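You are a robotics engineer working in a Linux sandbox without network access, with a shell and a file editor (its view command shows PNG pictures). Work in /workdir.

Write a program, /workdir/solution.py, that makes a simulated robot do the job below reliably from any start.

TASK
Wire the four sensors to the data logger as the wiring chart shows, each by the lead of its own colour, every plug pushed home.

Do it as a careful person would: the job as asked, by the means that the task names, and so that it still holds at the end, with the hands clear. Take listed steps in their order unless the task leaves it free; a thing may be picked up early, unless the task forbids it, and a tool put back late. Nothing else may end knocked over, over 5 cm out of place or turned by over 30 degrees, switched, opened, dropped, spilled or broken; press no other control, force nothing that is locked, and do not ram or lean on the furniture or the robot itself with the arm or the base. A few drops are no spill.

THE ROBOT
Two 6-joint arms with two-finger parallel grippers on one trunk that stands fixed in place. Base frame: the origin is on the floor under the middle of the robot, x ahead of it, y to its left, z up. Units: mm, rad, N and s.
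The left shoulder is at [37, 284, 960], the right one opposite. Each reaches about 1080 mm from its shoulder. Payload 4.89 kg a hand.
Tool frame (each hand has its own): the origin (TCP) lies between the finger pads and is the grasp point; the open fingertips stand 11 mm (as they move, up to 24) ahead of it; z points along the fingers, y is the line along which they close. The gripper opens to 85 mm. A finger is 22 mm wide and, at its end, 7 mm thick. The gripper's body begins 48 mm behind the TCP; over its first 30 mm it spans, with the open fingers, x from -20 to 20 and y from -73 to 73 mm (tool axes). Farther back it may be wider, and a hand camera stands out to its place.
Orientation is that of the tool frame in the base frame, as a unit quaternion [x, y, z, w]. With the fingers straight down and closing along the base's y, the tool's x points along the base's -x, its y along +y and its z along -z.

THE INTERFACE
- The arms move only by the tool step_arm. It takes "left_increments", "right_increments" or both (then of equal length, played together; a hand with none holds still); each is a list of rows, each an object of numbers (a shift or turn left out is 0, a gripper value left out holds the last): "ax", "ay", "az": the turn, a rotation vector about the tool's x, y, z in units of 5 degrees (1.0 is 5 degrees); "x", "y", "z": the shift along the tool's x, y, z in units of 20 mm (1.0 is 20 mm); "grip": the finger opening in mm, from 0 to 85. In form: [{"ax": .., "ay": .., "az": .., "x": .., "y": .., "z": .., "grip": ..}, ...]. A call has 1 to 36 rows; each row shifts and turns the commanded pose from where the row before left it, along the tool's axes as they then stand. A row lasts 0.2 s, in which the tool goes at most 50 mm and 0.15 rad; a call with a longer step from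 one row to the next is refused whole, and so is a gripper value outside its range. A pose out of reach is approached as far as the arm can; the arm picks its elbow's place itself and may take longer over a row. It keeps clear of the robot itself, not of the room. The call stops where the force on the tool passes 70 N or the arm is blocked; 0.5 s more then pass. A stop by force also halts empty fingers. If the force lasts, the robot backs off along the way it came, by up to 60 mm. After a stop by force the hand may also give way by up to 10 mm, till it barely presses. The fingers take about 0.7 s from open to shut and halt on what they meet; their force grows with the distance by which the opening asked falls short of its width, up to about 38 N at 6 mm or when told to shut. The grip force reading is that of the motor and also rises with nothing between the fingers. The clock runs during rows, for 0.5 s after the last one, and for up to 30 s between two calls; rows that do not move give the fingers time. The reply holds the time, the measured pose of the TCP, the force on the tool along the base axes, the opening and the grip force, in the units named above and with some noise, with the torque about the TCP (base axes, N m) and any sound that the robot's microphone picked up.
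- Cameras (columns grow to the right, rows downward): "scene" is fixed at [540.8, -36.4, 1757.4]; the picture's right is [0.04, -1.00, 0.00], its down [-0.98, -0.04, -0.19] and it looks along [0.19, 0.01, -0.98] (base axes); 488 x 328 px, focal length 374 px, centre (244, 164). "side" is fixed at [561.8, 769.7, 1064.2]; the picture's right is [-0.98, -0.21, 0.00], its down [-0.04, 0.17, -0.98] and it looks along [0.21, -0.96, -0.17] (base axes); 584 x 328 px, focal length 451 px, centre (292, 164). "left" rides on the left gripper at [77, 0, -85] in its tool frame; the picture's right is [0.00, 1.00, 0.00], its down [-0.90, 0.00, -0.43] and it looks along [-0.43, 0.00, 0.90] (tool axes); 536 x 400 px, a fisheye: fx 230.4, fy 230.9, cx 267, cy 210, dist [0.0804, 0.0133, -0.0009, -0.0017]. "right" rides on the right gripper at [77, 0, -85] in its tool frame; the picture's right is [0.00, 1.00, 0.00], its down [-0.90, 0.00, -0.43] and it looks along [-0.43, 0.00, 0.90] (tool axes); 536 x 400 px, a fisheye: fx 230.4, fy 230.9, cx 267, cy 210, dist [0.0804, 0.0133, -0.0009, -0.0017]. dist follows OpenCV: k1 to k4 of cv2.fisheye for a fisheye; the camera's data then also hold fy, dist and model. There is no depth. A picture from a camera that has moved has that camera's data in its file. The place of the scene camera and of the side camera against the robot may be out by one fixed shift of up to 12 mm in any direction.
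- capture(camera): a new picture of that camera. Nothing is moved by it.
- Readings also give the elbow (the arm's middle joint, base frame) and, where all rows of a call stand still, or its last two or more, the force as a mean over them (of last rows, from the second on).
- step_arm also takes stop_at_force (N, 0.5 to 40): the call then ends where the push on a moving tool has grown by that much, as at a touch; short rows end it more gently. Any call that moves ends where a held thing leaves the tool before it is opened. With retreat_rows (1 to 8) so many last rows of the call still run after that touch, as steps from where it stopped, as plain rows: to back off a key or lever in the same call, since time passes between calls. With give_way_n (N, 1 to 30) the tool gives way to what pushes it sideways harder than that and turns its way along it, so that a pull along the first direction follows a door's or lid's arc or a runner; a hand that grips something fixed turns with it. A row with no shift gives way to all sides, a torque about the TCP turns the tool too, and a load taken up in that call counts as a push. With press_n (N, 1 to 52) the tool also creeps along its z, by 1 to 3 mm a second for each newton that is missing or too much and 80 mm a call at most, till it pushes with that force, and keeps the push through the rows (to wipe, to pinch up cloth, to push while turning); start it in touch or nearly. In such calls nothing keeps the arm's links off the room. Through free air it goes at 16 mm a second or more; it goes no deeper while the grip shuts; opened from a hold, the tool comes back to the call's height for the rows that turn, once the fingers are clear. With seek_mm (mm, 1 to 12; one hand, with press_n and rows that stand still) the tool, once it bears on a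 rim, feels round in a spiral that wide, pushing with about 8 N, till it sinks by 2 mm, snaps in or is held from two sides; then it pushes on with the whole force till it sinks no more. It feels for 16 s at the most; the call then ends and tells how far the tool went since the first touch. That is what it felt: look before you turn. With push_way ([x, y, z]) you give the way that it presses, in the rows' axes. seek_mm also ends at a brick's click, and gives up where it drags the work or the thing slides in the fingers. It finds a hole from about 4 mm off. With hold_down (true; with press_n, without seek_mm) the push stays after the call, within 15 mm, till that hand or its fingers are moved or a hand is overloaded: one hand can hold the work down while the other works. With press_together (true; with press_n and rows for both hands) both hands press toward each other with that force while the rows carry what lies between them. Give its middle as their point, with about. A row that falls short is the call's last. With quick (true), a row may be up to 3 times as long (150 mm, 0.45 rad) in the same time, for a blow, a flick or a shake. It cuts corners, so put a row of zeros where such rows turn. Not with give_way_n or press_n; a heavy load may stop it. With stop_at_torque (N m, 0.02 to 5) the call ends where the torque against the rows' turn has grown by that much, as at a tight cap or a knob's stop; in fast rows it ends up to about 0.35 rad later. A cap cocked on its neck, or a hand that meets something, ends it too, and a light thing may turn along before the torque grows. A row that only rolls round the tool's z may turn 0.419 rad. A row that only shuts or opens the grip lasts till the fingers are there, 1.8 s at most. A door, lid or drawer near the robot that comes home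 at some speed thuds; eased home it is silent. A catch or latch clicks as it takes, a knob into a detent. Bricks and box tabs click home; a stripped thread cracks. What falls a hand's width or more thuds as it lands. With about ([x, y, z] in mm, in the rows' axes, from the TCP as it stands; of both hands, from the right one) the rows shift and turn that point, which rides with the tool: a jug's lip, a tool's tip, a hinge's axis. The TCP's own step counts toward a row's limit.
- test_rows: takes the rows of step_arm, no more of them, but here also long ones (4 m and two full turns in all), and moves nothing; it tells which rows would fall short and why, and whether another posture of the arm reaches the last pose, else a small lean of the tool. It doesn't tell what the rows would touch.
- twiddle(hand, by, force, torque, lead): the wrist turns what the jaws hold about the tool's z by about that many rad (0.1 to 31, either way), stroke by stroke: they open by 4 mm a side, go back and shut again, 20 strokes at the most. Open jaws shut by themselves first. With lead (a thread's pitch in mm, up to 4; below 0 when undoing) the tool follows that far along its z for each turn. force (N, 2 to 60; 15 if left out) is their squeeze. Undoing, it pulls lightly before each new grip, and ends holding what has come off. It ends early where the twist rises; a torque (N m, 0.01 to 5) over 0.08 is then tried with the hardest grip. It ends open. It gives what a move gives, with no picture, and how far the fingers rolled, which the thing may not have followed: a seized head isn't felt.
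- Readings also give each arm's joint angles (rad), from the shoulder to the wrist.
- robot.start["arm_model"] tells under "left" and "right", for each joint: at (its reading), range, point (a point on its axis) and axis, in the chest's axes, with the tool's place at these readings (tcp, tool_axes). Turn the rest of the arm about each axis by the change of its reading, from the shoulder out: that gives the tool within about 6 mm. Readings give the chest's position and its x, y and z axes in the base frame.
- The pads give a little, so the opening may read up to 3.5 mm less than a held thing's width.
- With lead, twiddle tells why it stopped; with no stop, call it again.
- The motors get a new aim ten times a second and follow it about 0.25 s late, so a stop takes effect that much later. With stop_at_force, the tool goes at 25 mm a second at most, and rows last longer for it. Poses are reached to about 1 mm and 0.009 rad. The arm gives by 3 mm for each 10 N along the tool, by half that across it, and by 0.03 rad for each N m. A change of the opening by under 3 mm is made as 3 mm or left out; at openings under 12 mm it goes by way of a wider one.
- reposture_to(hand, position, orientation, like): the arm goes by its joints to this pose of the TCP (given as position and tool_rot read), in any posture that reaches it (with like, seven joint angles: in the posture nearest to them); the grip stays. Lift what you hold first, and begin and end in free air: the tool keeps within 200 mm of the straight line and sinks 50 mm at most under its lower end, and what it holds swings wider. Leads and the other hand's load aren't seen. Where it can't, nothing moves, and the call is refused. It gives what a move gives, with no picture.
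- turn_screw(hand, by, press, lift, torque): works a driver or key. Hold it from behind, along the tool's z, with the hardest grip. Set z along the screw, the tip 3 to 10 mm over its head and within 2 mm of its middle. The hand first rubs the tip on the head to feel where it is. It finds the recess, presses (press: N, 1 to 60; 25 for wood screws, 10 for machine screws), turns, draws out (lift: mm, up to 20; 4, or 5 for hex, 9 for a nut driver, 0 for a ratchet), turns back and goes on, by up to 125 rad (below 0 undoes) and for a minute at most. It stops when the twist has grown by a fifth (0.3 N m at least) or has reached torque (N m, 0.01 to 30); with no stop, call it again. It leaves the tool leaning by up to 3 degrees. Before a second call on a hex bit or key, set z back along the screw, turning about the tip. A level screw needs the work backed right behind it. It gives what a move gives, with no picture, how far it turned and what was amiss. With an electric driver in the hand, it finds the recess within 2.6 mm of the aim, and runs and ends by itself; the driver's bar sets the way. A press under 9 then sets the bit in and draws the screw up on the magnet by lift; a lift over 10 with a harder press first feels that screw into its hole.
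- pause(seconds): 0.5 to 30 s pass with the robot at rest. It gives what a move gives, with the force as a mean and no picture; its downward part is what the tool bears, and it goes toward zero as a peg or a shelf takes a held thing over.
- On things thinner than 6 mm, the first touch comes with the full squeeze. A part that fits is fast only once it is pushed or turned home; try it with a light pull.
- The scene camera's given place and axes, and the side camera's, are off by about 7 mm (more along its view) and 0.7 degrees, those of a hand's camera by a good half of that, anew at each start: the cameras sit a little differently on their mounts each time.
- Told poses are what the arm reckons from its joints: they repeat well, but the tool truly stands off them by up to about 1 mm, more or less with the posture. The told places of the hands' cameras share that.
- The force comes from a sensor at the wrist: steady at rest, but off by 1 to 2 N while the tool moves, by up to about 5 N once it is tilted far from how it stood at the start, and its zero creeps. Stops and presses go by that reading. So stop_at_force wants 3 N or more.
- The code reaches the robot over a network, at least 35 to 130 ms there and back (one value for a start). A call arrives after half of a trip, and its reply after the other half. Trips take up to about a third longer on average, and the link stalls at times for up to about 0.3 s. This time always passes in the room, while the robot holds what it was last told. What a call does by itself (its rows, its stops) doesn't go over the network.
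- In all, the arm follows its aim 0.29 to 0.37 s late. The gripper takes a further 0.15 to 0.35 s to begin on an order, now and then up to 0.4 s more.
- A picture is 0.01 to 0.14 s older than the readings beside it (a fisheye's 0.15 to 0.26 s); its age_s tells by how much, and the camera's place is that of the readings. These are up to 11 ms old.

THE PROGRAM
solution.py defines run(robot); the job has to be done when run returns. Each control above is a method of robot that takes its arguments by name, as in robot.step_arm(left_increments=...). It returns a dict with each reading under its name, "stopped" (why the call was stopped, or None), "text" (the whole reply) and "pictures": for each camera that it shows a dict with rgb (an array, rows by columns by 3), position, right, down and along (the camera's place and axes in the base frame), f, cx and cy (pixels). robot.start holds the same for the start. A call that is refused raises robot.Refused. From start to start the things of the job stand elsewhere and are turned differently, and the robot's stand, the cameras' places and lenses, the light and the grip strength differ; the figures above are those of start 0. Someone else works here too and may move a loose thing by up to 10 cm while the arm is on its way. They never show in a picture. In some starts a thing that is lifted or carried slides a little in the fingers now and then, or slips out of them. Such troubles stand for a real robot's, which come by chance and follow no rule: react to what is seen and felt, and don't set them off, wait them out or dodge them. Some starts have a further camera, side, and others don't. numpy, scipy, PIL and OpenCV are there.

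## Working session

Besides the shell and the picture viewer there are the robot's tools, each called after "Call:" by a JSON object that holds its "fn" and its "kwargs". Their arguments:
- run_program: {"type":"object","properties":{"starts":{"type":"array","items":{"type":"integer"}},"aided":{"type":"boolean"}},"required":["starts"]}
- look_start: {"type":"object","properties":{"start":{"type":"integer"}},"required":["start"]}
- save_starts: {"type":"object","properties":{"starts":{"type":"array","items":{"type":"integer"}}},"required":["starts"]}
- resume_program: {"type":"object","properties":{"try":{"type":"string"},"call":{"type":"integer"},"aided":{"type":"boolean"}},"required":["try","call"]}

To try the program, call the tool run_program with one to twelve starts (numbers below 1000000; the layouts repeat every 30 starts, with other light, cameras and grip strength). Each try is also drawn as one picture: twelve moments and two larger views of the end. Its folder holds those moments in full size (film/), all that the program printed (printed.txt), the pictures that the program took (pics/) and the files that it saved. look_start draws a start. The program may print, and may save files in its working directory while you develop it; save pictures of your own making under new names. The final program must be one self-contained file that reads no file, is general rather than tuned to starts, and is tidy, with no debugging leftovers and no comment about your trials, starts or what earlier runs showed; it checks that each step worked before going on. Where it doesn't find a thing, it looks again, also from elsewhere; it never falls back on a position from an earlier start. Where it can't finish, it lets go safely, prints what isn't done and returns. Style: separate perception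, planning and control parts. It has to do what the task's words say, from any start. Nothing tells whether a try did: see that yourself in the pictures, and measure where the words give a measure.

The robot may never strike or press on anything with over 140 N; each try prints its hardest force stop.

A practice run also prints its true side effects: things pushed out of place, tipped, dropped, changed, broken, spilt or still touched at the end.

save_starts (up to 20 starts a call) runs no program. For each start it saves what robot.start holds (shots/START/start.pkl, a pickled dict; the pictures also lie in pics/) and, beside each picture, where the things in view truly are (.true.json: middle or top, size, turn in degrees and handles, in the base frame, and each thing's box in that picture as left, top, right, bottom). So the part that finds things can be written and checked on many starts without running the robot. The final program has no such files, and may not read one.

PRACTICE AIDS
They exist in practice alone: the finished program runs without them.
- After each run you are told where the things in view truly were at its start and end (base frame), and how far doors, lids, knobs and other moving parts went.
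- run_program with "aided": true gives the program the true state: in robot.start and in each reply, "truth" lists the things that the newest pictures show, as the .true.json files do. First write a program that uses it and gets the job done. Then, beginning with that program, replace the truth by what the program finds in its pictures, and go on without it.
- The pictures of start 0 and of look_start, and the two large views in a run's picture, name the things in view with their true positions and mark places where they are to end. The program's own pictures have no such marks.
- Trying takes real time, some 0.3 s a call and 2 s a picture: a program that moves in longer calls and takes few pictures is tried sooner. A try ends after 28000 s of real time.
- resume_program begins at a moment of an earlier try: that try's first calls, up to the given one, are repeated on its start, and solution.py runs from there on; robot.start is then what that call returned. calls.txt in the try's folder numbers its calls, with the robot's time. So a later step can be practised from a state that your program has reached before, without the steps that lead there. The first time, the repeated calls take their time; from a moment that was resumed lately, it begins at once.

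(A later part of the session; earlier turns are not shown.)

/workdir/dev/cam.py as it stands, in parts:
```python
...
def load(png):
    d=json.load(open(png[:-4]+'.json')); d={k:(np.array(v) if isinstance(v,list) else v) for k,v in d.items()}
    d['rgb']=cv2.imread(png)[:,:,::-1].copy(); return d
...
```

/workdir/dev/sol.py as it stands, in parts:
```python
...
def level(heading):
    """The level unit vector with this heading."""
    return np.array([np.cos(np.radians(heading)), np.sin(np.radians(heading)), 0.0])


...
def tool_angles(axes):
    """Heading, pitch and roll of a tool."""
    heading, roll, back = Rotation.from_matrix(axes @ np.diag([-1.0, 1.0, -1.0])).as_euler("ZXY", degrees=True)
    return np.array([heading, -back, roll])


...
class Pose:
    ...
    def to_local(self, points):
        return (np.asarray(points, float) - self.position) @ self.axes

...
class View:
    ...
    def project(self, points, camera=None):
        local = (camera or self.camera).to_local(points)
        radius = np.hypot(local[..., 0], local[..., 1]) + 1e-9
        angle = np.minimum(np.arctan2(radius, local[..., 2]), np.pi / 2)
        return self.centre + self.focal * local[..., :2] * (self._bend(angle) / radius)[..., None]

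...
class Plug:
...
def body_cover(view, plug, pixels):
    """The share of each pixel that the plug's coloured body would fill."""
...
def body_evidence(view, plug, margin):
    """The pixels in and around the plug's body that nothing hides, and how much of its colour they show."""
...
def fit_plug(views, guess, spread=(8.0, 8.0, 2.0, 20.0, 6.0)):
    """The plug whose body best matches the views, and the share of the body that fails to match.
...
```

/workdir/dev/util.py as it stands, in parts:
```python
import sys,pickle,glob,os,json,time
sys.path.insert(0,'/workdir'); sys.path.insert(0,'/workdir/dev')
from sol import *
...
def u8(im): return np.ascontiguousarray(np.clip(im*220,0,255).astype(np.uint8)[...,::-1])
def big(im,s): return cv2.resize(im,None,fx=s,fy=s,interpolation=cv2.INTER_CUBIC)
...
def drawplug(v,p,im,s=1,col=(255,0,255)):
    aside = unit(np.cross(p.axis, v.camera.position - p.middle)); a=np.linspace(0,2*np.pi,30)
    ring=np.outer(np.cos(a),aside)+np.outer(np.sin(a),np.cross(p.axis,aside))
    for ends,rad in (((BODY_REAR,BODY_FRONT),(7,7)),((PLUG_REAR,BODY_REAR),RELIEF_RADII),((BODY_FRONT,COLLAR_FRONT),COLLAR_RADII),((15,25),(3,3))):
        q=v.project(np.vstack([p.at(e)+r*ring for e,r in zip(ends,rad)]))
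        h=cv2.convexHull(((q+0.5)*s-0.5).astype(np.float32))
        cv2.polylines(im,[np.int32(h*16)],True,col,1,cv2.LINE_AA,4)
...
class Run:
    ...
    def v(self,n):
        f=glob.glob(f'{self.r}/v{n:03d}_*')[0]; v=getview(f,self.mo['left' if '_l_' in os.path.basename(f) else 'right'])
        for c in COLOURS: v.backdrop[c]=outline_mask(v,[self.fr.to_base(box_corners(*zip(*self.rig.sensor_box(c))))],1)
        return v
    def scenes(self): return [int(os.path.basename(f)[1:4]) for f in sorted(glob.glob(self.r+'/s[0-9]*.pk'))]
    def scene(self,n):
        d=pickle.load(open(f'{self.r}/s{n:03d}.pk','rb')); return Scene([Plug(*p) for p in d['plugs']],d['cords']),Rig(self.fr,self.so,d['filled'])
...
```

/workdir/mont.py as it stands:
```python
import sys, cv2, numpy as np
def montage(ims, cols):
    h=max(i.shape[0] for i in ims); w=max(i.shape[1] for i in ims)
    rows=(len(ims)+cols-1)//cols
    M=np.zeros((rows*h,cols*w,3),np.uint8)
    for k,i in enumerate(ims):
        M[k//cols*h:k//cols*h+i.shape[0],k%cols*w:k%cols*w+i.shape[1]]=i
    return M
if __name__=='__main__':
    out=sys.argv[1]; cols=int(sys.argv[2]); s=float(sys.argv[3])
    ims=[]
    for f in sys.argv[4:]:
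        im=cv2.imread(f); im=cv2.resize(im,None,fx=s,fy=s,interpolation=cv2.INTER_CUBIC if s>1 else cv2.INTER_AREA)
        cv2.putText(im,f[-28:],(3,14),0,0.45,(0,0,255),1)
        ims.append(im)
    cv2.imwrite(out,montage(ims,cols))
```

```bash
cd /workdir; python3 dev/pushes.py all 009_start123 009_start125 | cut -c1-120 | head -60; grep -n "" runs/009_start125/calls.txt | sed -n 44,62p | cut -c1-150
```

```text
== 009_start123
v22 3 r est-truth [ 0.2  0.9 -1.5] grasp-truth [-0.7  0.4 -1.2] p20 r0
     t106.2 [-6.1 -0.3 -0.3] [0.2 0.  0.3] F[2.2 1.1 0.5] o13.6
     t116.8 [0.7 1.8 2.5] [-0.7 -4.  -3.9] F[-1.4 -0.6  0.6] o13.6 went 6.1, 1.8, 2.4 SNAP it sank and bears again, or i
v34 4 l est-truth [ 2.1  0.6 -2. ] grasp-truth [ 1.3  0.2 -1.7] p20 r0
     t226.2 [-10.4   0.4  -0.2] [ 0.   0.1 -0.5] F[ 3.2  0.3 -0.5] o12.2
     t243.5 [-7.2 -1.2  1.6] [ 3.4 -3.  -1.7] F[ -6.1   8.4 -11.7] o12.2 went 2.7, -1.3, 1.6
     t250.3 [-6.7  3.  -1.4] [-1.3  2.2 -6.1] F[ 4.3 -0.2  1. ] o12.9 went 0.4, 4.1, -3.1 it sank and bears again, or is
     t267.6 [-5.1  1.8  1.9] [ 1.7 -0.7 -7.1] F[ -4.2   5.2 -13.9] o12.9 went 1.6, -1.0, 2.9
v50 green r est-truth [ 0.8  0.4 -1.9] grasp-truth [ 0.   0.1 -1.6] p20 r0
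     t413.6 [-12.    0.8  -0.9] [ 0.2  0.1 -0.2] F[-0.3  0.2  0.3] o12.2
     t420.0 [-4.5 -0.1  4.6] [-0.1 -5.9 -0.1] F[-1.6  0.1 -0.6] o12.2 went 7.5, -0.8, 5.3 it sank and bears again, or is
     t421.7 [-0.5  0.2  4.2] [-0.3 -7.  -0.2] F[-26.2  -2.2   5.7] o12.2 SNAP
v56 4 r est-truth [-0.1  0.6 -1.2] grasp-truth [-1.1  0.2 -0.9] p20 r0
     t473.8 [-9.3 -0.3  0.6] [0.  0.3 0.2] F[1.4 0.1 2.3] o12.2
     t483.2 [-0.4 -0.2  3.7] [ 1.6 -6.8 -1.9] F[-1.  -0.6  3.4] o12.2 went 7.9, 0.0, 3.0 SNAP it sank and bears again, o
v62 red l est-truth [ 2.6  0.2 -2.8] grasp-truth [ 0.5  0.  -1.9] p25 r0
     t543.0 [-12.4  -0.2   0.7] [ 0.  -0.1  0. ] F[ 3.5 -0.2 -0.3] o12.2
     t560.3 [-8.7 -1.4 -0.6] [ 0.1 -0.5  2.3] F[-3.   0.1 -2. ] o12.9 went 2.8, -1.2, -1.5
     t569.3 [-1.9 -2.1  1.3] [ 2.3 -4.6  1.8] F[-1.6  0.7  1.5] o12.2 went 6.8, -0.8, 1.7 SNAP it sank and bears again, 
v68 6 l est-truth [ 0.9  0.7 -1.3] grasp-truth [ 1.   0.3 -1.4] p20 r0
     t628.0 [-9.6  0.2  0.6] [-0.3  0.1 -0.1] F[ 1.8  0.9 -1. ] o13.6
     t645.3 [-5.8 -0.5  2. ] [ 0.6 -0.9 -0.3] F[-5.5 -2.7  0.7] o12.9 went 3.3, -0.6, 1.2
     t660.3 [-0.4 -1.9  1.9] [ 3.4 -4.2  1.4] F[-2.6  1.8  1.8] o12.9 went 5.3, -1.5, 0.3 SNAP it sank and bears again, 
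v74 blue r est-truth [ 0.   0.1 -0.9] grasp-truth [-0.7 -0.1 -0.6] p20 r0
     t719.8 [-10.   -0.6   0.9] [-0.3  0.3  0.2] F[-0.7 -0.6  1.8] o12.2
     t724.0 [ 0.1 -0.7  3. ] [ 0.4 -4.7 -0. ] F[-0.7 -0.1  0.7] o12.9 went 8.5, -0.3, 2.1 SNAP it sank and bears again, 
v90 yellow l est-truth [ 1.3  0.2 -1.3] grasp-truth [ 1.8 -0.3 -1.5] p20 r0
     t871.5 [-9.6  0.2  0.8] [0.  0.3 0.1] F[ 2.7  1.  -0.4] o13.6
     t888.8 [-6.   0.4  3.2] [ 0.2 -1.1  0.3] F[-5.1 -7.   1. ] o12.9 went 3.1, 0.0, 2.3
     t895.2 [-4.5 -4.2  4.2] [ 5.  -3.3  4.9] F[-0.8  1.7  2.5] o12.9 went 1.5, -4.3, 0.7 it sank and bears again, or is
     t896.9 [ 1.2 -4.1  2.2] [ 4.8 -5.4  5.5] F[-38.6   6.    5.3] o12.2 SNAP
v96 1 l est-truth [ 1.5  0.8 -2. ] grasp-truth [ 2.1  0.5 -2.3] p20 r0
     t948.4 [-10.9   0.2   0.4] [ 0.1 -0.1  0. ] F[ 3.   0.8 -0.9] o12.2
     t965.7 [-7.7  0.   2. ] [ 0.9 -1.4 -1.3] F[-8.1  7.6 -1.1] o12.2 went 2.6, 0.2, 1.4
     t977.5 [-1.8  3.8  2.2] [-3.2 -3.4 -6.2] F[0.1 2.  1.6] o12.9 went 5.8, 3.7, 0.2 SNAP it sank and bears again, or i
== 009_start125
v22 4 r est-truth [ 1.6  2.  -1.1] grasp-truth [ 2.5  1.7 -1.5] p20 r0
     t117.7 [-9.7  0.2  0.1] [ 0.1  0.1 -0. ] F[2.1 0.6 1.6] o13.6
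     t135.1 [-6.1 -0.9 -0.3] [ 0.1 -0.6  3.3] F[-8.  -2.2  2.1] o12.4 went 3.2, -0.9, -0.7
     t152.1 [-5.2 -1.7 -0.5] [-0.2 -0.6  7.4] F[-11.6  -4.2   6.2] o12.4 went 0.7, -1.1, -0.3
     t169.1 [-4.2 -4.2 -0.2] [ 3.2 -1.4  8.9] F[-5.7  6.7  0.3] o12.4 went 0.9, -2.5, 0.4
v28 4 r est-truth [ 1.9  2.1 -1. ] grasp-truth [ 0.6  1.6 -0.5] p25 r0
     t231.6 [-9.9  0.4  0.5] [ 0.   0.2 -0.1] F[1.5 0.8 1.5] o13.6
     t249.2 [-6.6  0.   0.7] [-0.8 -0.8  3.4] F[-8.4 -6.9  1.3] o12.4 went 3.0, -0.4, 0.2
     t261.2 [ 3.1 -2.7  1.6] [ 1.9 -9.   7.6] F[-1.8  0.1  5. ] o12.8 went 9.6, -2.8, 0.7 SNAP it sank and bears again, 
v34 red l est-truth [-0.3 -0.1 -0.8] grasp-truth [-0.4 -0.4 -0.8] p20 r0
     t324.9 [-9.8 -1.4  0.7] [-0.1 -0.1  0. ] F[ 0.3 -1.6  0.1] o12.8
     t328.9 [ 0.5 -1.9  2. ] [ 0.6 -3.7  0.2] F[-2.9 -0.4  1.9] o12.8 went 7.8, -0.5, 1.0 SNAP it sank and bears again, 
v40 3 r est-truth [ 3.4  2.  -2.9] grasp-truth [ 1.5  1.9 -2.3] p20 r0
     t382.3 [-12.9   0.1   0.6] [ 0.   0.  -0.1] F[0.4 1.3 2.6] o12.8
     t387.9 [-3.   1.6  2.8] [-1.2 -5.7 -1.2] F[-0.3  0.4  1.2] o12.8 went 9.1, 1.3, 2.1 SNAP it sank and bears again, o
v46 green r est-truth [ 1.3  2.4 -1.6] grasp-truth [ 0.   2.2 -1.2] p20 r0
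     t441.2 [-10.9   0.    0.7] [-0.3  0.4 -0.1] F[ 0.7 -1.8  4. ] o12.4
     t445.9 [ 0.5 -0.3  3.4] [ 0.4 -7.3  0.4] F[-1.6 -0.3  1.6] o12.4 went 9.3, -0.4, 2.6 SNAP it sank and bears again, 
v52 6 r est-truth [ 1.3  2.1 -1.2] grasp-truth [ 1.   1.9 -1.1] p20 r0
     t505.7 [-9.8  0.2 -0.1] [ 0.1  0.  -0. ] F[ 1.6 -0.9  1. ] o13.6
     t523.1 [-6.9 -0.4  0.9] [ 1.  -0.6 -1.1] F[-5.3 12.9 -1.2] o12.8 went 2.5, -0.5, 0.5
     t530.9 [-6.3  5.5 -0.1] [-6.6  0.2 -5.6] F[-1.3 -0.7  3.1] o12.8 went 0.7, 5.9, -0.9 it sank and bears again, or is
     t540.3 [1.1 5.9 2.2] [-5.4 -9.5 -8.6] F[-4.7  0.2  3.6] o12.4 went 7.4, 0.3, 2.4 it sank and bears again, or is hel
44:44 86.8 s step_arm
45:45 87.0 s capture
46:46 88.4 s step_arm
47:47 90.4 s step_arm
48:48 92.6 s step_arm
49:49 93.8 s step_arm
50:50 95.6 s step_arm
51:51 107.9 s step_arm
52:52 108.0 s capture
53:53 112.3 s step_arm
54:54 113.5 s step_arm
55:55 114.7 s step_arm
56:56 116.0 s step_arm
57:57 117.7 s step_arm
58:58 135.1 s step_arm
59:59 152.1 s step_arm
60:60 169.1 s step_arm
61:61 171.3 s step_arm
62:62 178.8 s step_arm
```

```bash
cd /workdir; sed -n 68,176p src/30_equipment.py; grep -h " rig " runs/009*/log.txt; grep -h -B0 "in hand" runs/009_start120/log.txt runs/009_start124/log.txt | cut -c1-130
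```

```text
    _, frame, places = min(rows, key=lambda row: row[0])
    order = np.sort(places)
    widest = int(np.argmax(np.diff(order)))
    logger = order[widest:widest + 2].mean()
    return frame.shifted(frame.axes[:, 1] * logger), dict(zip(COLOURS, places - logger))


def roundness(view, grid):
    """For each cell of a front face, how well the edges around it form a socket's ring (up to 1)."""
    points = grid.points()
    image = cv2.GaussianBlur(view.sample(view.image, points), (0, 0), 0.6 / grid.cell)
    dy, dx = np.gradient(image, grid.cell, axis=(0, 1))
    weight = view.sample(view.clear, points) / ((dx * dx + dy * dy).sum(axis=2) + 0.015 ** 2)
    reach = int(RING_RADIUS / grid.cell) + 4
    y, x = np.mgrid[-reach:reach + 1, -reach:reach + 1] * grid.cell
    rim = np.exp(-0.5 * ((np.hypot(x, y) - RING_RADIUS) / 0.6) ** 2)
    rim, angle = rim / rim.sum(), 2 * np.arctan2(y, x)
    return (cv2.filter2D(((dx * dx - dy * dy).sum(axis=2) * weight).astype(np.float32), -1, rim * np.cos(angle))
            + cv2.filter2D((2 * (dx * dy).sum(axis=2) * weight).astype(np.float32), -1, rim * np.sin(angle)))


def face_grid(frame, middle, height, width, cell=0.5):
    return Grid.around(middle, -UP, -frame.axes[:, 1], height, width, cell)


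def find_channels(view, frame):
    """The logger's sockets, as the best row of evenly spaced rings on or near the front plane."""
    best = (0.4, None)
    offsets = CHANNEL_PITCH * ((CHANNELS - 1) / 2 - np.arange(CHANNELS))
    for depth in np.arange(-21.0, 22.0, 3.0):
        grid = face_grid(frame, frame.to_base([depth, 0.0, 55.0]), 110, 320, 1.0)
        rings = cv2.dilate(roundness(view, grid), disc(3))
        row = np.mean([np.roll(rings, int(round(offset)), axis=1) for offset in offsets], axis=0)
        peak = np.unravel_index(np.argmax(row), row.shape)
        if row[peak] > best[0]:
            best = (row[peak], grid.point(*peak) + np.outer(offsets, frame.axes[:, 1]))
    return best[1]


def find_ring(view, frame, guess, within):
    """The middle of the socket's ring near a guess, on the front plane through the guess."""
    sight = guess - view.camera.position
    if unit(sight) @ frame.axes[:, 0] < 0.5 or np.linalg.norm(sight) > 290 or not view.sees(guess):
        return None
    span = 2 * (within + RING_RADIUS + 3)
    grid = face_grid(frame, guess, span, span)
    score = roundness(view, grid) * (np.linalg.norm(grid.points() - guess, axis=2) <= within)
    if score.max() < 0.45:
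        return None
    middle = grid.point(*np.unravel_index(np.argmax(score), score.shape))

    angles = np.radians(np.arange(0.0, 360.0, 7.5))
    spokes = np.outer(np.cos(angles), grid.right) + np.outer(np.sin(angles), grid.down)
    radii = RING_RADIUS + np.arange(-3.0, 3.01, 0.1)
    points = middle + spokes[:, None] * radii[:, None]
    profile = ndimage.gaussian_filter1d(view.sample(view.image, points), 5.0, axis=1, order=1, mode="nearest")
    outward = unit(np.median(profile[:, 20:41].sum(axis=1), axis=0))
    edge = radii[np.argmax(profile @ outward, axis=1)]
    model = np.column_stack([np.cos(angles), np.sin(angles), np.ones_like(angles)])
    visible = view.sees(points[:, -1])
    good = visible
    for tolerance in (1.2, 0.7, 0.5):
        if good.mean() < 0.7:
            return None
        circle = np.linalg.lstsq(model[good], edge[good], rcond=None)[0]
        good = visible & (np.abs(model @ circle - edge) < tolerance)
    if good.mean() < 0.7 or abs(circle[2] - RING_RADIUS) > 1.2:
        return None
    return middle + circle[0] * grid.right + circle[1] * grid.down


@dataclass
class Sighting:
    hand: str
    view: View
    socket: object
    pixel: np.ndarray


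def calibrate(sightings, frame, sockets):
    """Fit the sockets' places and both cameras' mounts to all sightings of the rings.

    Sockets are named by channel number or by sensor colour. Returns the logger's heading,
    the sockets, the mount error of each hand and the typical misfit in pixels.
    """
    channels = np.arange(1, CHANNELS + 1)
    first = np.concatenate([np.mean([sockets[c] for c in channels], axis=0), [heading_of(frame.axes[:, 0])],
                            *(sockets[colour] for colour in COLOURS), np.zeros(15)])
    scale = np.array([4.0] * 3 + [0.008] * 3)

    def unpack(values):
        logger = bench_frame(values[:3], values[3])
        places = {int(c): logger.to_base([0.0, CHANNEL_PITCH * (channels.mean() - c), 0.0]) for c in channels}
        places.update(zip(COLOURS, values[4:16].reshape(4, 3)))
        return logger, places, dict(zip(HANDS, values[16:28].reshape(2, 6) * scale))

    def misfits(values):
        logger, places, mounts = unpack(values)
        cameras = {id(s.view): s.view.corrected(mounts[s.hand]) for s in {id(s.view): s for s in sightings}.values()}
        between_arms = values[28:]
        errors = [s.view.project(places[s.socket] + SIDE[s.hand] * between_arms, cameras[id(s.view)]) - s.pixel
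                  for s in sightings]
        sensors = logger.to_local(values[4:16].reshape(4, 3))
        return np.concatenate([np.ravel(errors) / 0.3, values[16:28], between_arms / 0.5,
                               sensors[:, 0] / 3.0, sensors[:, 2] / 5.0, (values[4:16] - first[4:16]) / 30.0])

    fit = optimize.least_squares(misfits, first, loss="soft_l1", f_scale=1.5)
    _, places, mounts = unpack(fit.x)
    return fit.x[3], places, mounts, 0.3 * np.median(np.abs(fit.fun[:2 * len(sightings)]))
[  40.3 v14] rig [849.8 -25.8 739.8] -0.13
[  41.9 v14] rig [850.6 -24.7 740. ] -0.02
[  41.1 v14] rig [900.5 -75.1 740. ] -0.05
[  40.3 v14] rig [850.6  25.1 739.8] -0.13
[  41.6 v14] rig [900.5 -75.9 740.8] 0.06
[  43.7 v14] rig [900.4 -73.3 739.6] 0.06
[ 111.5 v24]   in hand [ 0.3  0.  24.2] -> [ 1.3 -0.1 23.6] mis 0.49 truth [-0.  -0.1 25.9]
--
[ 165.8 v30]   in hand [-1.4  0.  21.5] -> [-0.1 -0.1 21.1] mis 0.24 truth [-0.6 -0.3 21.5]
--
[ 289.9 v41]   in hand [-1.1  0.  21.6] -> [-0.7 -0.  21.4] mis 0.22 truth [-1.9 -0.3 22.5]
--
[ 372.4 v47]   in hand [-0.7 -0.  21.7] -> [ 0.6 -0.1 21.2] mis 0.21 truth [-0.4  0.  22.1]
--
[ 425.1 v53]   in hand [-0.8  0.  21.1] -> [-1.2 -0.5 21.3] mis 0.20 truth [-2.8  0.2 22.5]
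--
[ 497.6 v59]   in hand [-0.7 -0.  21.4] -> [-1.  -0.2 21.6] mis 0.23 truth [-2.6  0.3 22.8]
--
[ 580.1 v65]   in hand [-0.8 -0.  21.3] -> [-0.6 -0.2 21.2] mis 0.22 truth [-2.3 -0.2 21.7]
--
[ 665.0 v71]   in hand [ 0.   0.  21.2] -> [ 1.4 -0.1 20.8] mis 0.21 truth [-0.8  0.1 22.2]
--
[ 804.0 v82]   in hand [-0.5 -0.  21.2] -> [-0.3 -0.1 21.2] mis 0.19 truth [-0.6  0.3 20.9]
--
[ 889.1 v88]   in hand [-0.3 -0.  21.3] -> [ 0.5 -0.2 21. ] mis 0.25 truth [-0.3  0.7 20.9]
--
[1020.2 v99]   in hand [-0.7 -0.  21.5] -> [-0.1 -0.5 21.3] mis 0.24 truth [ 0.7 -0.8 20.7]
--
[1101.6 v105]   in hand [-1.2 -0.  21.4] -> [-0.  -0.3 21.1] mis 0.23 truth [-1.1 -0.3 21.3]
--
[1189.8 v111]   in hand [-0.6  0.  21. ] -> [ 1.8  0.  20.2] mis 0.22 truth [-0.5 -0.5 22.4]
--
[1241.2 v117]   in hand [-1.   0.  21.6] -> [ 0.1 -0.2 21.2] mis 0.23 truth [-2.3  0.5 23. ]
--
[  97.8 v22]   in hand [-0.5  0.  21.3] -> [ 0.  -0.3 21.2] mis 0.16 truth [-0.2 -0.8 23.7]
--
[ 160.4 v28]   in hand [-0.  -0.  23.6] -> [ 1.  -0.4 23. ] mis 0.41 truth [ 1.2 -0.9 25.3]
--
[ 212.6 v34]   in hand [-0.2 -0.  23.6] -> [-0.1 -0.3 23.7] mis 0.22 truth [ 4.1 -0.4 21.6]
--
[ 486.2 v60]   in hand [-0.3 -0.  23.5] -> [ 1.8  0.2 22.7] mis 0.23 truth [ 1.6 -0.2 23.8]
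--
[ 546.6 v66]   in hand [-0.5  0.  21.5] -> [-1.8 -0.3 22. ] mis 0.12 truth [-2.  -0.1 23.7]
--
[ 613.5 v72]   in hand [-0.4 -0.  21.1] -> [-0.7 -0.3 21.2] mis 0.20 truth [-1.9 -0.3 22.7]
--
[ 708.0 v78]   in hand [-0.9 -0.  21.8] -> [ 0.8 -0.1 21.2] mis 0.20 truth [ 0.1 -0.4 24.4]
--
[ 940.6 v104]   in hand [-1.  -0.  21.4] -> [ 1.3 -0.4 20.7] mis 0.23 truth [ 0.8 -0.4 22.9]
--
[1000.8 v110]   in hand [-1.8 -0.  19.8] -> [ 0.   0.  19.1] mis 0.21 truth [-0.7 -0.2 22.1]
--
[1079.7 v116]   in hand [-0.2  0.  22.3] -> [-1.1 -0.6 22.6] mis 0.12 truth [-2.  -0.1 23.8]
```

```bash
cd /workdir; cat > /tmp/a.py <<'E'
import sys; sys.path.insert(0,'/workdir/dev')
from util import *
ims=[]
for r,n in (('009_start120',24),('009_start120',30),('009_start120',53),('009_start120',111),('009_start124',28),('009_start124',34),('009_start124',78),('009_start124',116),('009_start125',22),('009_start123',62)):
    R=Run(r); v=R.v(n); T=v.tool
    tr=min([t for t in v.truth if 'plug' in t['name']],key=lambda t:np.linalg.norm(T.to_local(t['centre'])-[0,0,22]))
    print(n,tr)
    p=tool_angles(T.axes)[1]
    pl=Plug(tr['name'].split()[0],np.array(tr['centre'],float),level(0))
    s=6; im=big(u8(v.image),s); drawplug(v,pl,im,s)
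    im=im[205*s:290*s,242*s:292*s]; cv2.putText(im,r[-3:]+' '+v.name[:6]+' p%.0f'%p,(3,14),0,0.5,(255,0,255),1); ims.append(im)
cv2.imwrite('v/a.png',np.vstack([np.hstack(ims[i:i+5]) for i in (0,5)]))
E
python3 /tmp/a.py | cut -c1-330 | head -3
```

```text
24 {'name': 'yellow plug', 'centre': [761.0, 100.0, 808.0], 'size': [14.0, 14.0, 50.0], 'yaw': -92.0, 'tilt': 90, 'foot_top_z': [800.0, 817.0]}
30 {'name': 'yellow plug', 'centre': [760.0, 59.0, 809.0], 'size': [14.0, 14.0, 50.0], 'yaw': -83.0, 'tilt': 87, 'foot_top_z': [799.0, 819.0]}
53 {'name': 'green plug', 'centre': [761.0, -245.0, 808.0], 'size': [14.0, 14.0, 50.0], 'yaw': -148.0, 'tilt': 90, 'foot_top_z': [801.0, 815.0]}
```

View /workdir/v/a.png

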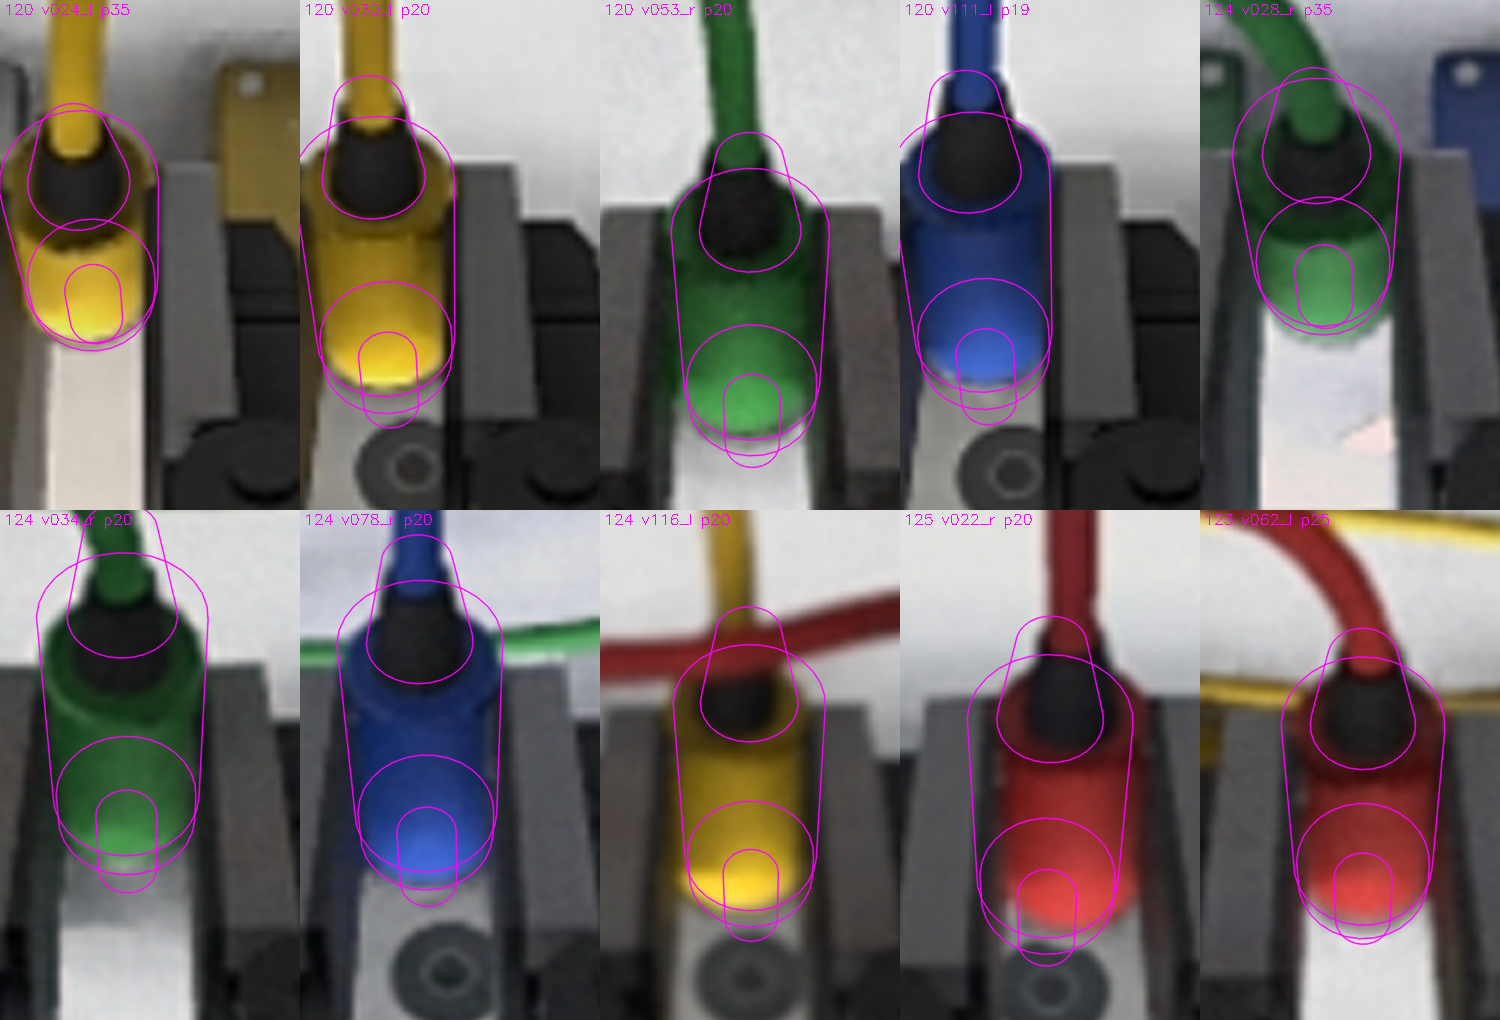

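```bash
cd /workdir; sed -n '40,200p' runs/005_start0/printed.txt | cut -c1-100 | awk '{print}' | sed -e 's/\] \[/|/g' | cut -d'|' -f1,2,3 | head -100
```

```text
OFF (0, 1)
[-0.1 -0.5  0.9| 0.2 -0.3 -0.1|0.52, -0.01, -0.44
[ 5.5 -0.7  0.3| 0.2 -0.1 -0.2|-2.46, -1.32, -1.25
[ 6.7 -0.9  0.5| 0.1 -0.  -0.1|-5.37, -0.49, -0.97
OFF (0, 2)
[-0.6 -0.2  2.2|0.1 0.2 0.5|0.39, -0.02, -0.59
[ 5.  -0.7  1.3| 0.1 -0.   0.4|-1.16, -1.17, -0.99
[ 6.  -0.6  1.5|-0.   0.1  0.2|-3.7, -2.43, -1.25
OFF (0, 3)
[-0.2 -0.4  2.6| 0.1 -0.1 -0.3|0.46, 0.1, -0.01
[ 5.5 -0.3  2.1|-0.1  0.1 -0.4|-1.76, -0.62, -1.31
[ 6.8 -0.3  2.2|-0.1  0.3 -0.4|-4.39, -0.07, -0.73
OFF (0, -1)
[-0.2  0.6 -0.6| 0.2  0.2 -0.1|0.5, 0.08, -0.45
[ 4.   0.5 -0.9| 0.2  0.5 -0.1|-5.39, 0.05, 0.45
[ 4.1  0.4 -0.8| 0.2  0.7 -0.1|-9.49, 0.66, 1.69
OFF (0, -2)
[-0.2 -0.2 -1.8|-0.2 -0.3 -0. |0.48, -0.36, -0.21
[ 4.   0.2 -4. |-0.2  0.1 -0.2|-4.8, 0.52, -0.33
[ 4.1  0.1 -3.9|-0.1  0.4 -0.1|-11.95, 1.46, 0.88
OFF (0, -3)
[ 0.  -0.4 -3. |0.3 0.2 0.4|0.2, -0.02, 0.07
[ 4.  -0.5 -3.2|0.4 0.4 0.3|-5.49, 0.33, -0.01
[ 4.1 -0.6 -3.1|0.4 0.7 0.3|-11.33, 0.91, 1.07
OFF (1, 0)
[ 0.3  1.3 -0.6| 0.2 -0.  -0.1|0.18, -0.13, -0.08
[5.1 0.1 0.5| 0.2 -0.  -0.2|-2.23, -1.41, 0.6
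[ 6.7 -0.5  1.2| 0.2 -0.  -0.3|-4.49, -2.46, 2.43
OFF (2, 0)
[-0.1  1.7 -0.2|-0.  -0.   0.2|0.45, 0.06, -0.45
[5.1 0.8 0.5|-0.2  0.1  0.1|-3.85, -1.75, 0.84
[ 6.7 -0.3  0.9|-0.4 -0.  -0.2|-4.93, -4.7, 2.74
OFF (3, 0)
[0.  3.5 0.2|0.1 0.2 0.1|0.45, 0.38, -0.35
[ 4.3  3.6 -0.1|0.1 0.4 0.1|-5.65, 0.6, 1.12
[4.5 3.5 0.1|0.2 0.8 0.2|-12.23, 1.25, 1.88
OFF (-1, 0)
[-0.4 -0.4 -0.4| 0.4 -0.  -0.3|0.5, 0.33, -0.43
[ 5.5 -0.7  0.6| 0.3 -0.  -0.3|-2.46, -0.6, 1.31
[ 6.6 -0.8  0.5| 0.4  0.1 -0.3|-5.46, 0.66, 3.43
OFF (-2, 0)
[-0.1 -1.9  0.4|-0.1 -0.  -0.2|0.43, -0.11, -0.25
[ 5.2 -2.5 -0.2|-0.1 -0.  -0.2|-1.37, 0.47, -0.18
[ 6.3 -0.7  0.2| 0.1 -0.   0. |-3.5, 3.36, 1.07
OFF (-3, 0)
[ 0.4 -3.3  0.2|-0.  -0.   0.2|0.11, 0.01, -0.74
[ 5.1 -2.5 -0.4|-0.2  0.1  0.3|-1.7, 0.53, 0.04
[ 6.7 -1.3  0.2|0.1 0.2 0.6|-4.39, 4.11, 1.71
       yellow plug [821.0, 58.0, 785.0] 90.0 90 [776.0, 794.0]
```

```bash
cd /workdir; cat > dev/hov.py <<'E'
import sys; sys.path.insert(0,'/workdir/dev')
from util import *
ims=[]
for a in sys.argv[1:]:
    r,n=a.split(':'); n=int(n); R=Run(r); v=R.v(n)
    sc,rig=R.scene(max(k for k in R.scenes() if k<n))
    p=min(sc.plugs,key=lambda p:np.linalg.norm(v.tool.to_local(p.middle)-[0,0,66]))
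    im=big(u8(v.image),3); drawplug(v,p,im,3); c=(v.project(p.middle)*3).astype(int)
    im=cv2.copyMakeBorder(im,200,200,200,200,0)[c[1]:c[1]+400,c[0]+10:c[0]+390]
    cv2.putText(im,a[-7:],(3,14),0,0.5,(255,0,255),1); ims.append(im)
while len(ims)%4: ims.append(ims[0]*0)
cv2.imwrite('/workdir/v/a.png',np.vstack([np.hstack(ims[i:i+4]) for i in range(0,len(ims),4)]))
E
python3 dev/hov.py 009_start122:74 009_start122:109 009_start123:39 009_start124:121 009_start121:44 009_start121:59 009_start124:83 009_start120:122
```

```text
(no output)
```

View /workdir/v/a.png

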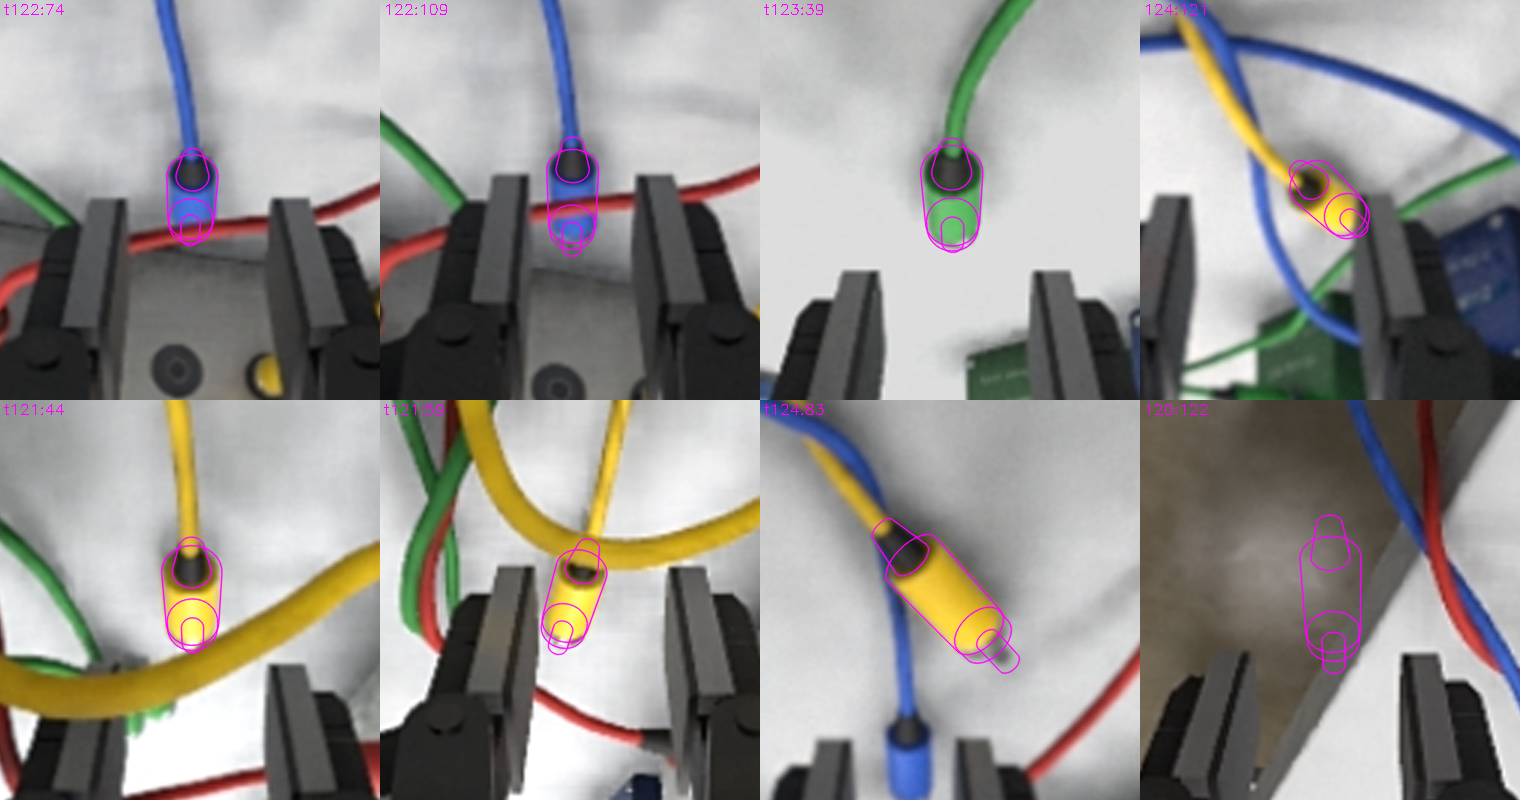

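```bash
cd /workdir; cat > /tmp/a.py <<'E'
import sys; sys.path.insert(0,'/workdir/dev')
from util import *
import sol
sets={'hover':[],'hand':[]}
for r in sorted(glob.glob('runs/009*')):
    R=Run(r)
    for f in sorted(glob.glob(r+'/v*see_in_hand*'))[::2]+sorted(glob.glob(r+'/v*close_in*'))[::3]:
        v=R.v(int(os.path.basename(f)[1:4])); T=v.tool
        if 'hand' in f:
            tr=min([t for t in v.truth if 'plug' in t['name']],key=lambda t:np.linalg.norm(T.to_local(t['centre'])-[0,0,22]))
            sets['hand'].append((v,Plug(tr['name'].split()[0],np.array(tr['centre'],float),level(0)),r[-3:]))
        else:
            n=int(v.name[1:4]); sc,rig=R.scene(max(k for k in R.scenes() if k<n))
            sets['hover'].append((v,min(sc.plugs,key=lambda p:np.linalg.norm(T.to_local(p.middle)-[0,0,66])),r[-3:]))
pickle.dump(sets,open('/tmp/sets.pk','wb')); print({k:len(x) for k,x in sets.items()})
ims=[]
for k in ('hover','hand'):
  for v,p,r in sets[k][1::4][:8]:
    q,m=fit_plug([v],p,spread=(3,1,1,3,3)); ev=body_evidence(v,q,3.0)
    c=v.project(q.middle).astype(int); im=u8(v.image); e=np.full_like(im,(80,0,0))
    if ev:
        e[ev[0][:,1],ev[0][:,0]]=np.stack([ev[1]*255,body_cover(v,q,ev[0])*255,ev[1]*255],1)
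    cr=lambda i: cv2.resize(i[c[1]-36:c[1]+30,c[0]-24:c[0]+24],None,fx=4,fy=4,interpolation=0)
    a=np.vstack([cr(im),cr(e)]); cv2.putText(a,'%s %.2f'%(r,m),(3,14),0,0.5,(255,0,255),1); ims.append(a)
cv2.imwrite('v/a.png',np.vstack([np.hstack(ims[:8]),np.hstack(ims[8:16])]))
E
python3 /tmp/a.py
```

```text
{'hover': 33, 'hand': 28}Traceback (most recent call last):
  File "/tmp/a.py", line 25, in <module>
    cv2.imwrite('v/a.png',np.vstack([np.hstack(ims[:8]),np.hstack(ims[8:16])]))
                          ~~~~~~~~~^^^^^^^^^^^^^^^^^^^^^^^^^^^^^^^^^^^^^^^^^^^
    return _nx.concatenate(arrs, 0, dtype=dtype, casting=casting)
           ~~~~~~~~~~~~~~~^^^^^^^^^^^^^^^^^^^^^^^^^^^^^^^^^^^^^^^
ValueError: all the input array dimensions except for the concatenation axis must match exactly, but along dimension 1, the array at index 0 has size 1536 and the array at index 1 has size 1344
```

View /workdir/v/a.png

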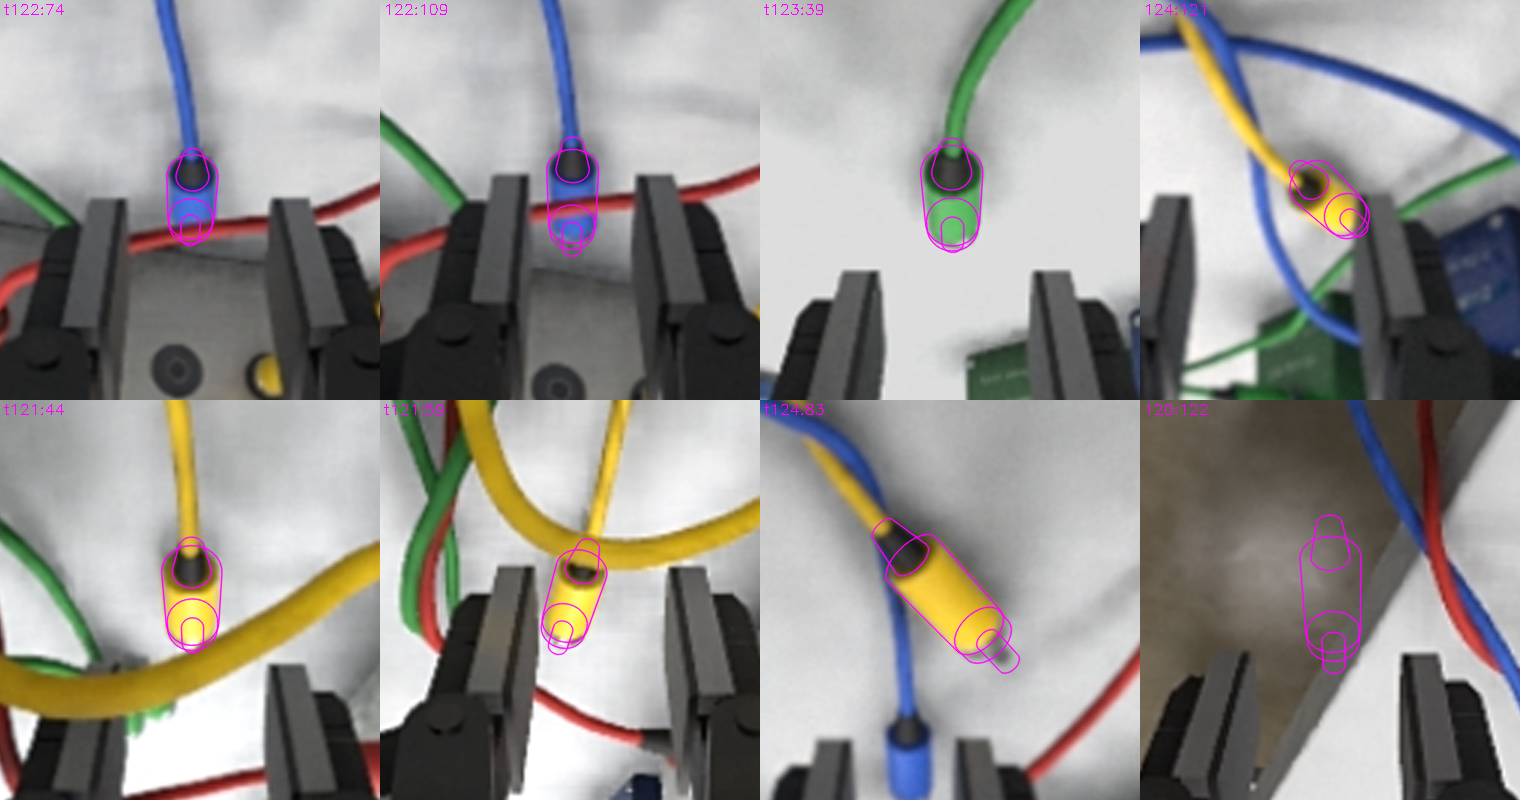

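```bash
cd /workdir; cat > /tmp/b.py <<'E'
import sys; sys.path.insert(0,'/workdir/dev')
from util import *
sets=pickle.load(open('/tmp/sets.pk','rb'))
ims=[]
for k in ('hover','hand'):
  for v,p,r in sets[k][0::4][:7]:
    q,m=fit_plug([v],p,spread=(3,1,1,3,3)); ev=body_evidence(v,q,3.0)
    c=v.project(q.middle).astype(int); im=u8(v.image); e=np.full_like(im,(80,0,0))
    if ev:
        e[ev[0][:,1],ev[0][:,0]]=np.stack([ev[1]*255,body_cover(v,q,ev[0])*255,ev[1]*255],1)
    cr=lambda i: cv2.resize(i[c[1]-36:c[1]+30,c[0]-24:c[0]+24],None,fx=4,fy=4,interpolation=0)
    a=np.vstack([cr(im),cr(e)]); cv2.putText(a,'%s %.2f'%(r,m),(3,14),0,0.5,(255,0,255),1); ims.append(a)
cv2.imwrite('v/a.png',np.vstack([np.hstack(ims[:7]),np.hstack(ims[7:14])]))
E
python3 /tmp/b.py
```

```text
(no output)
```

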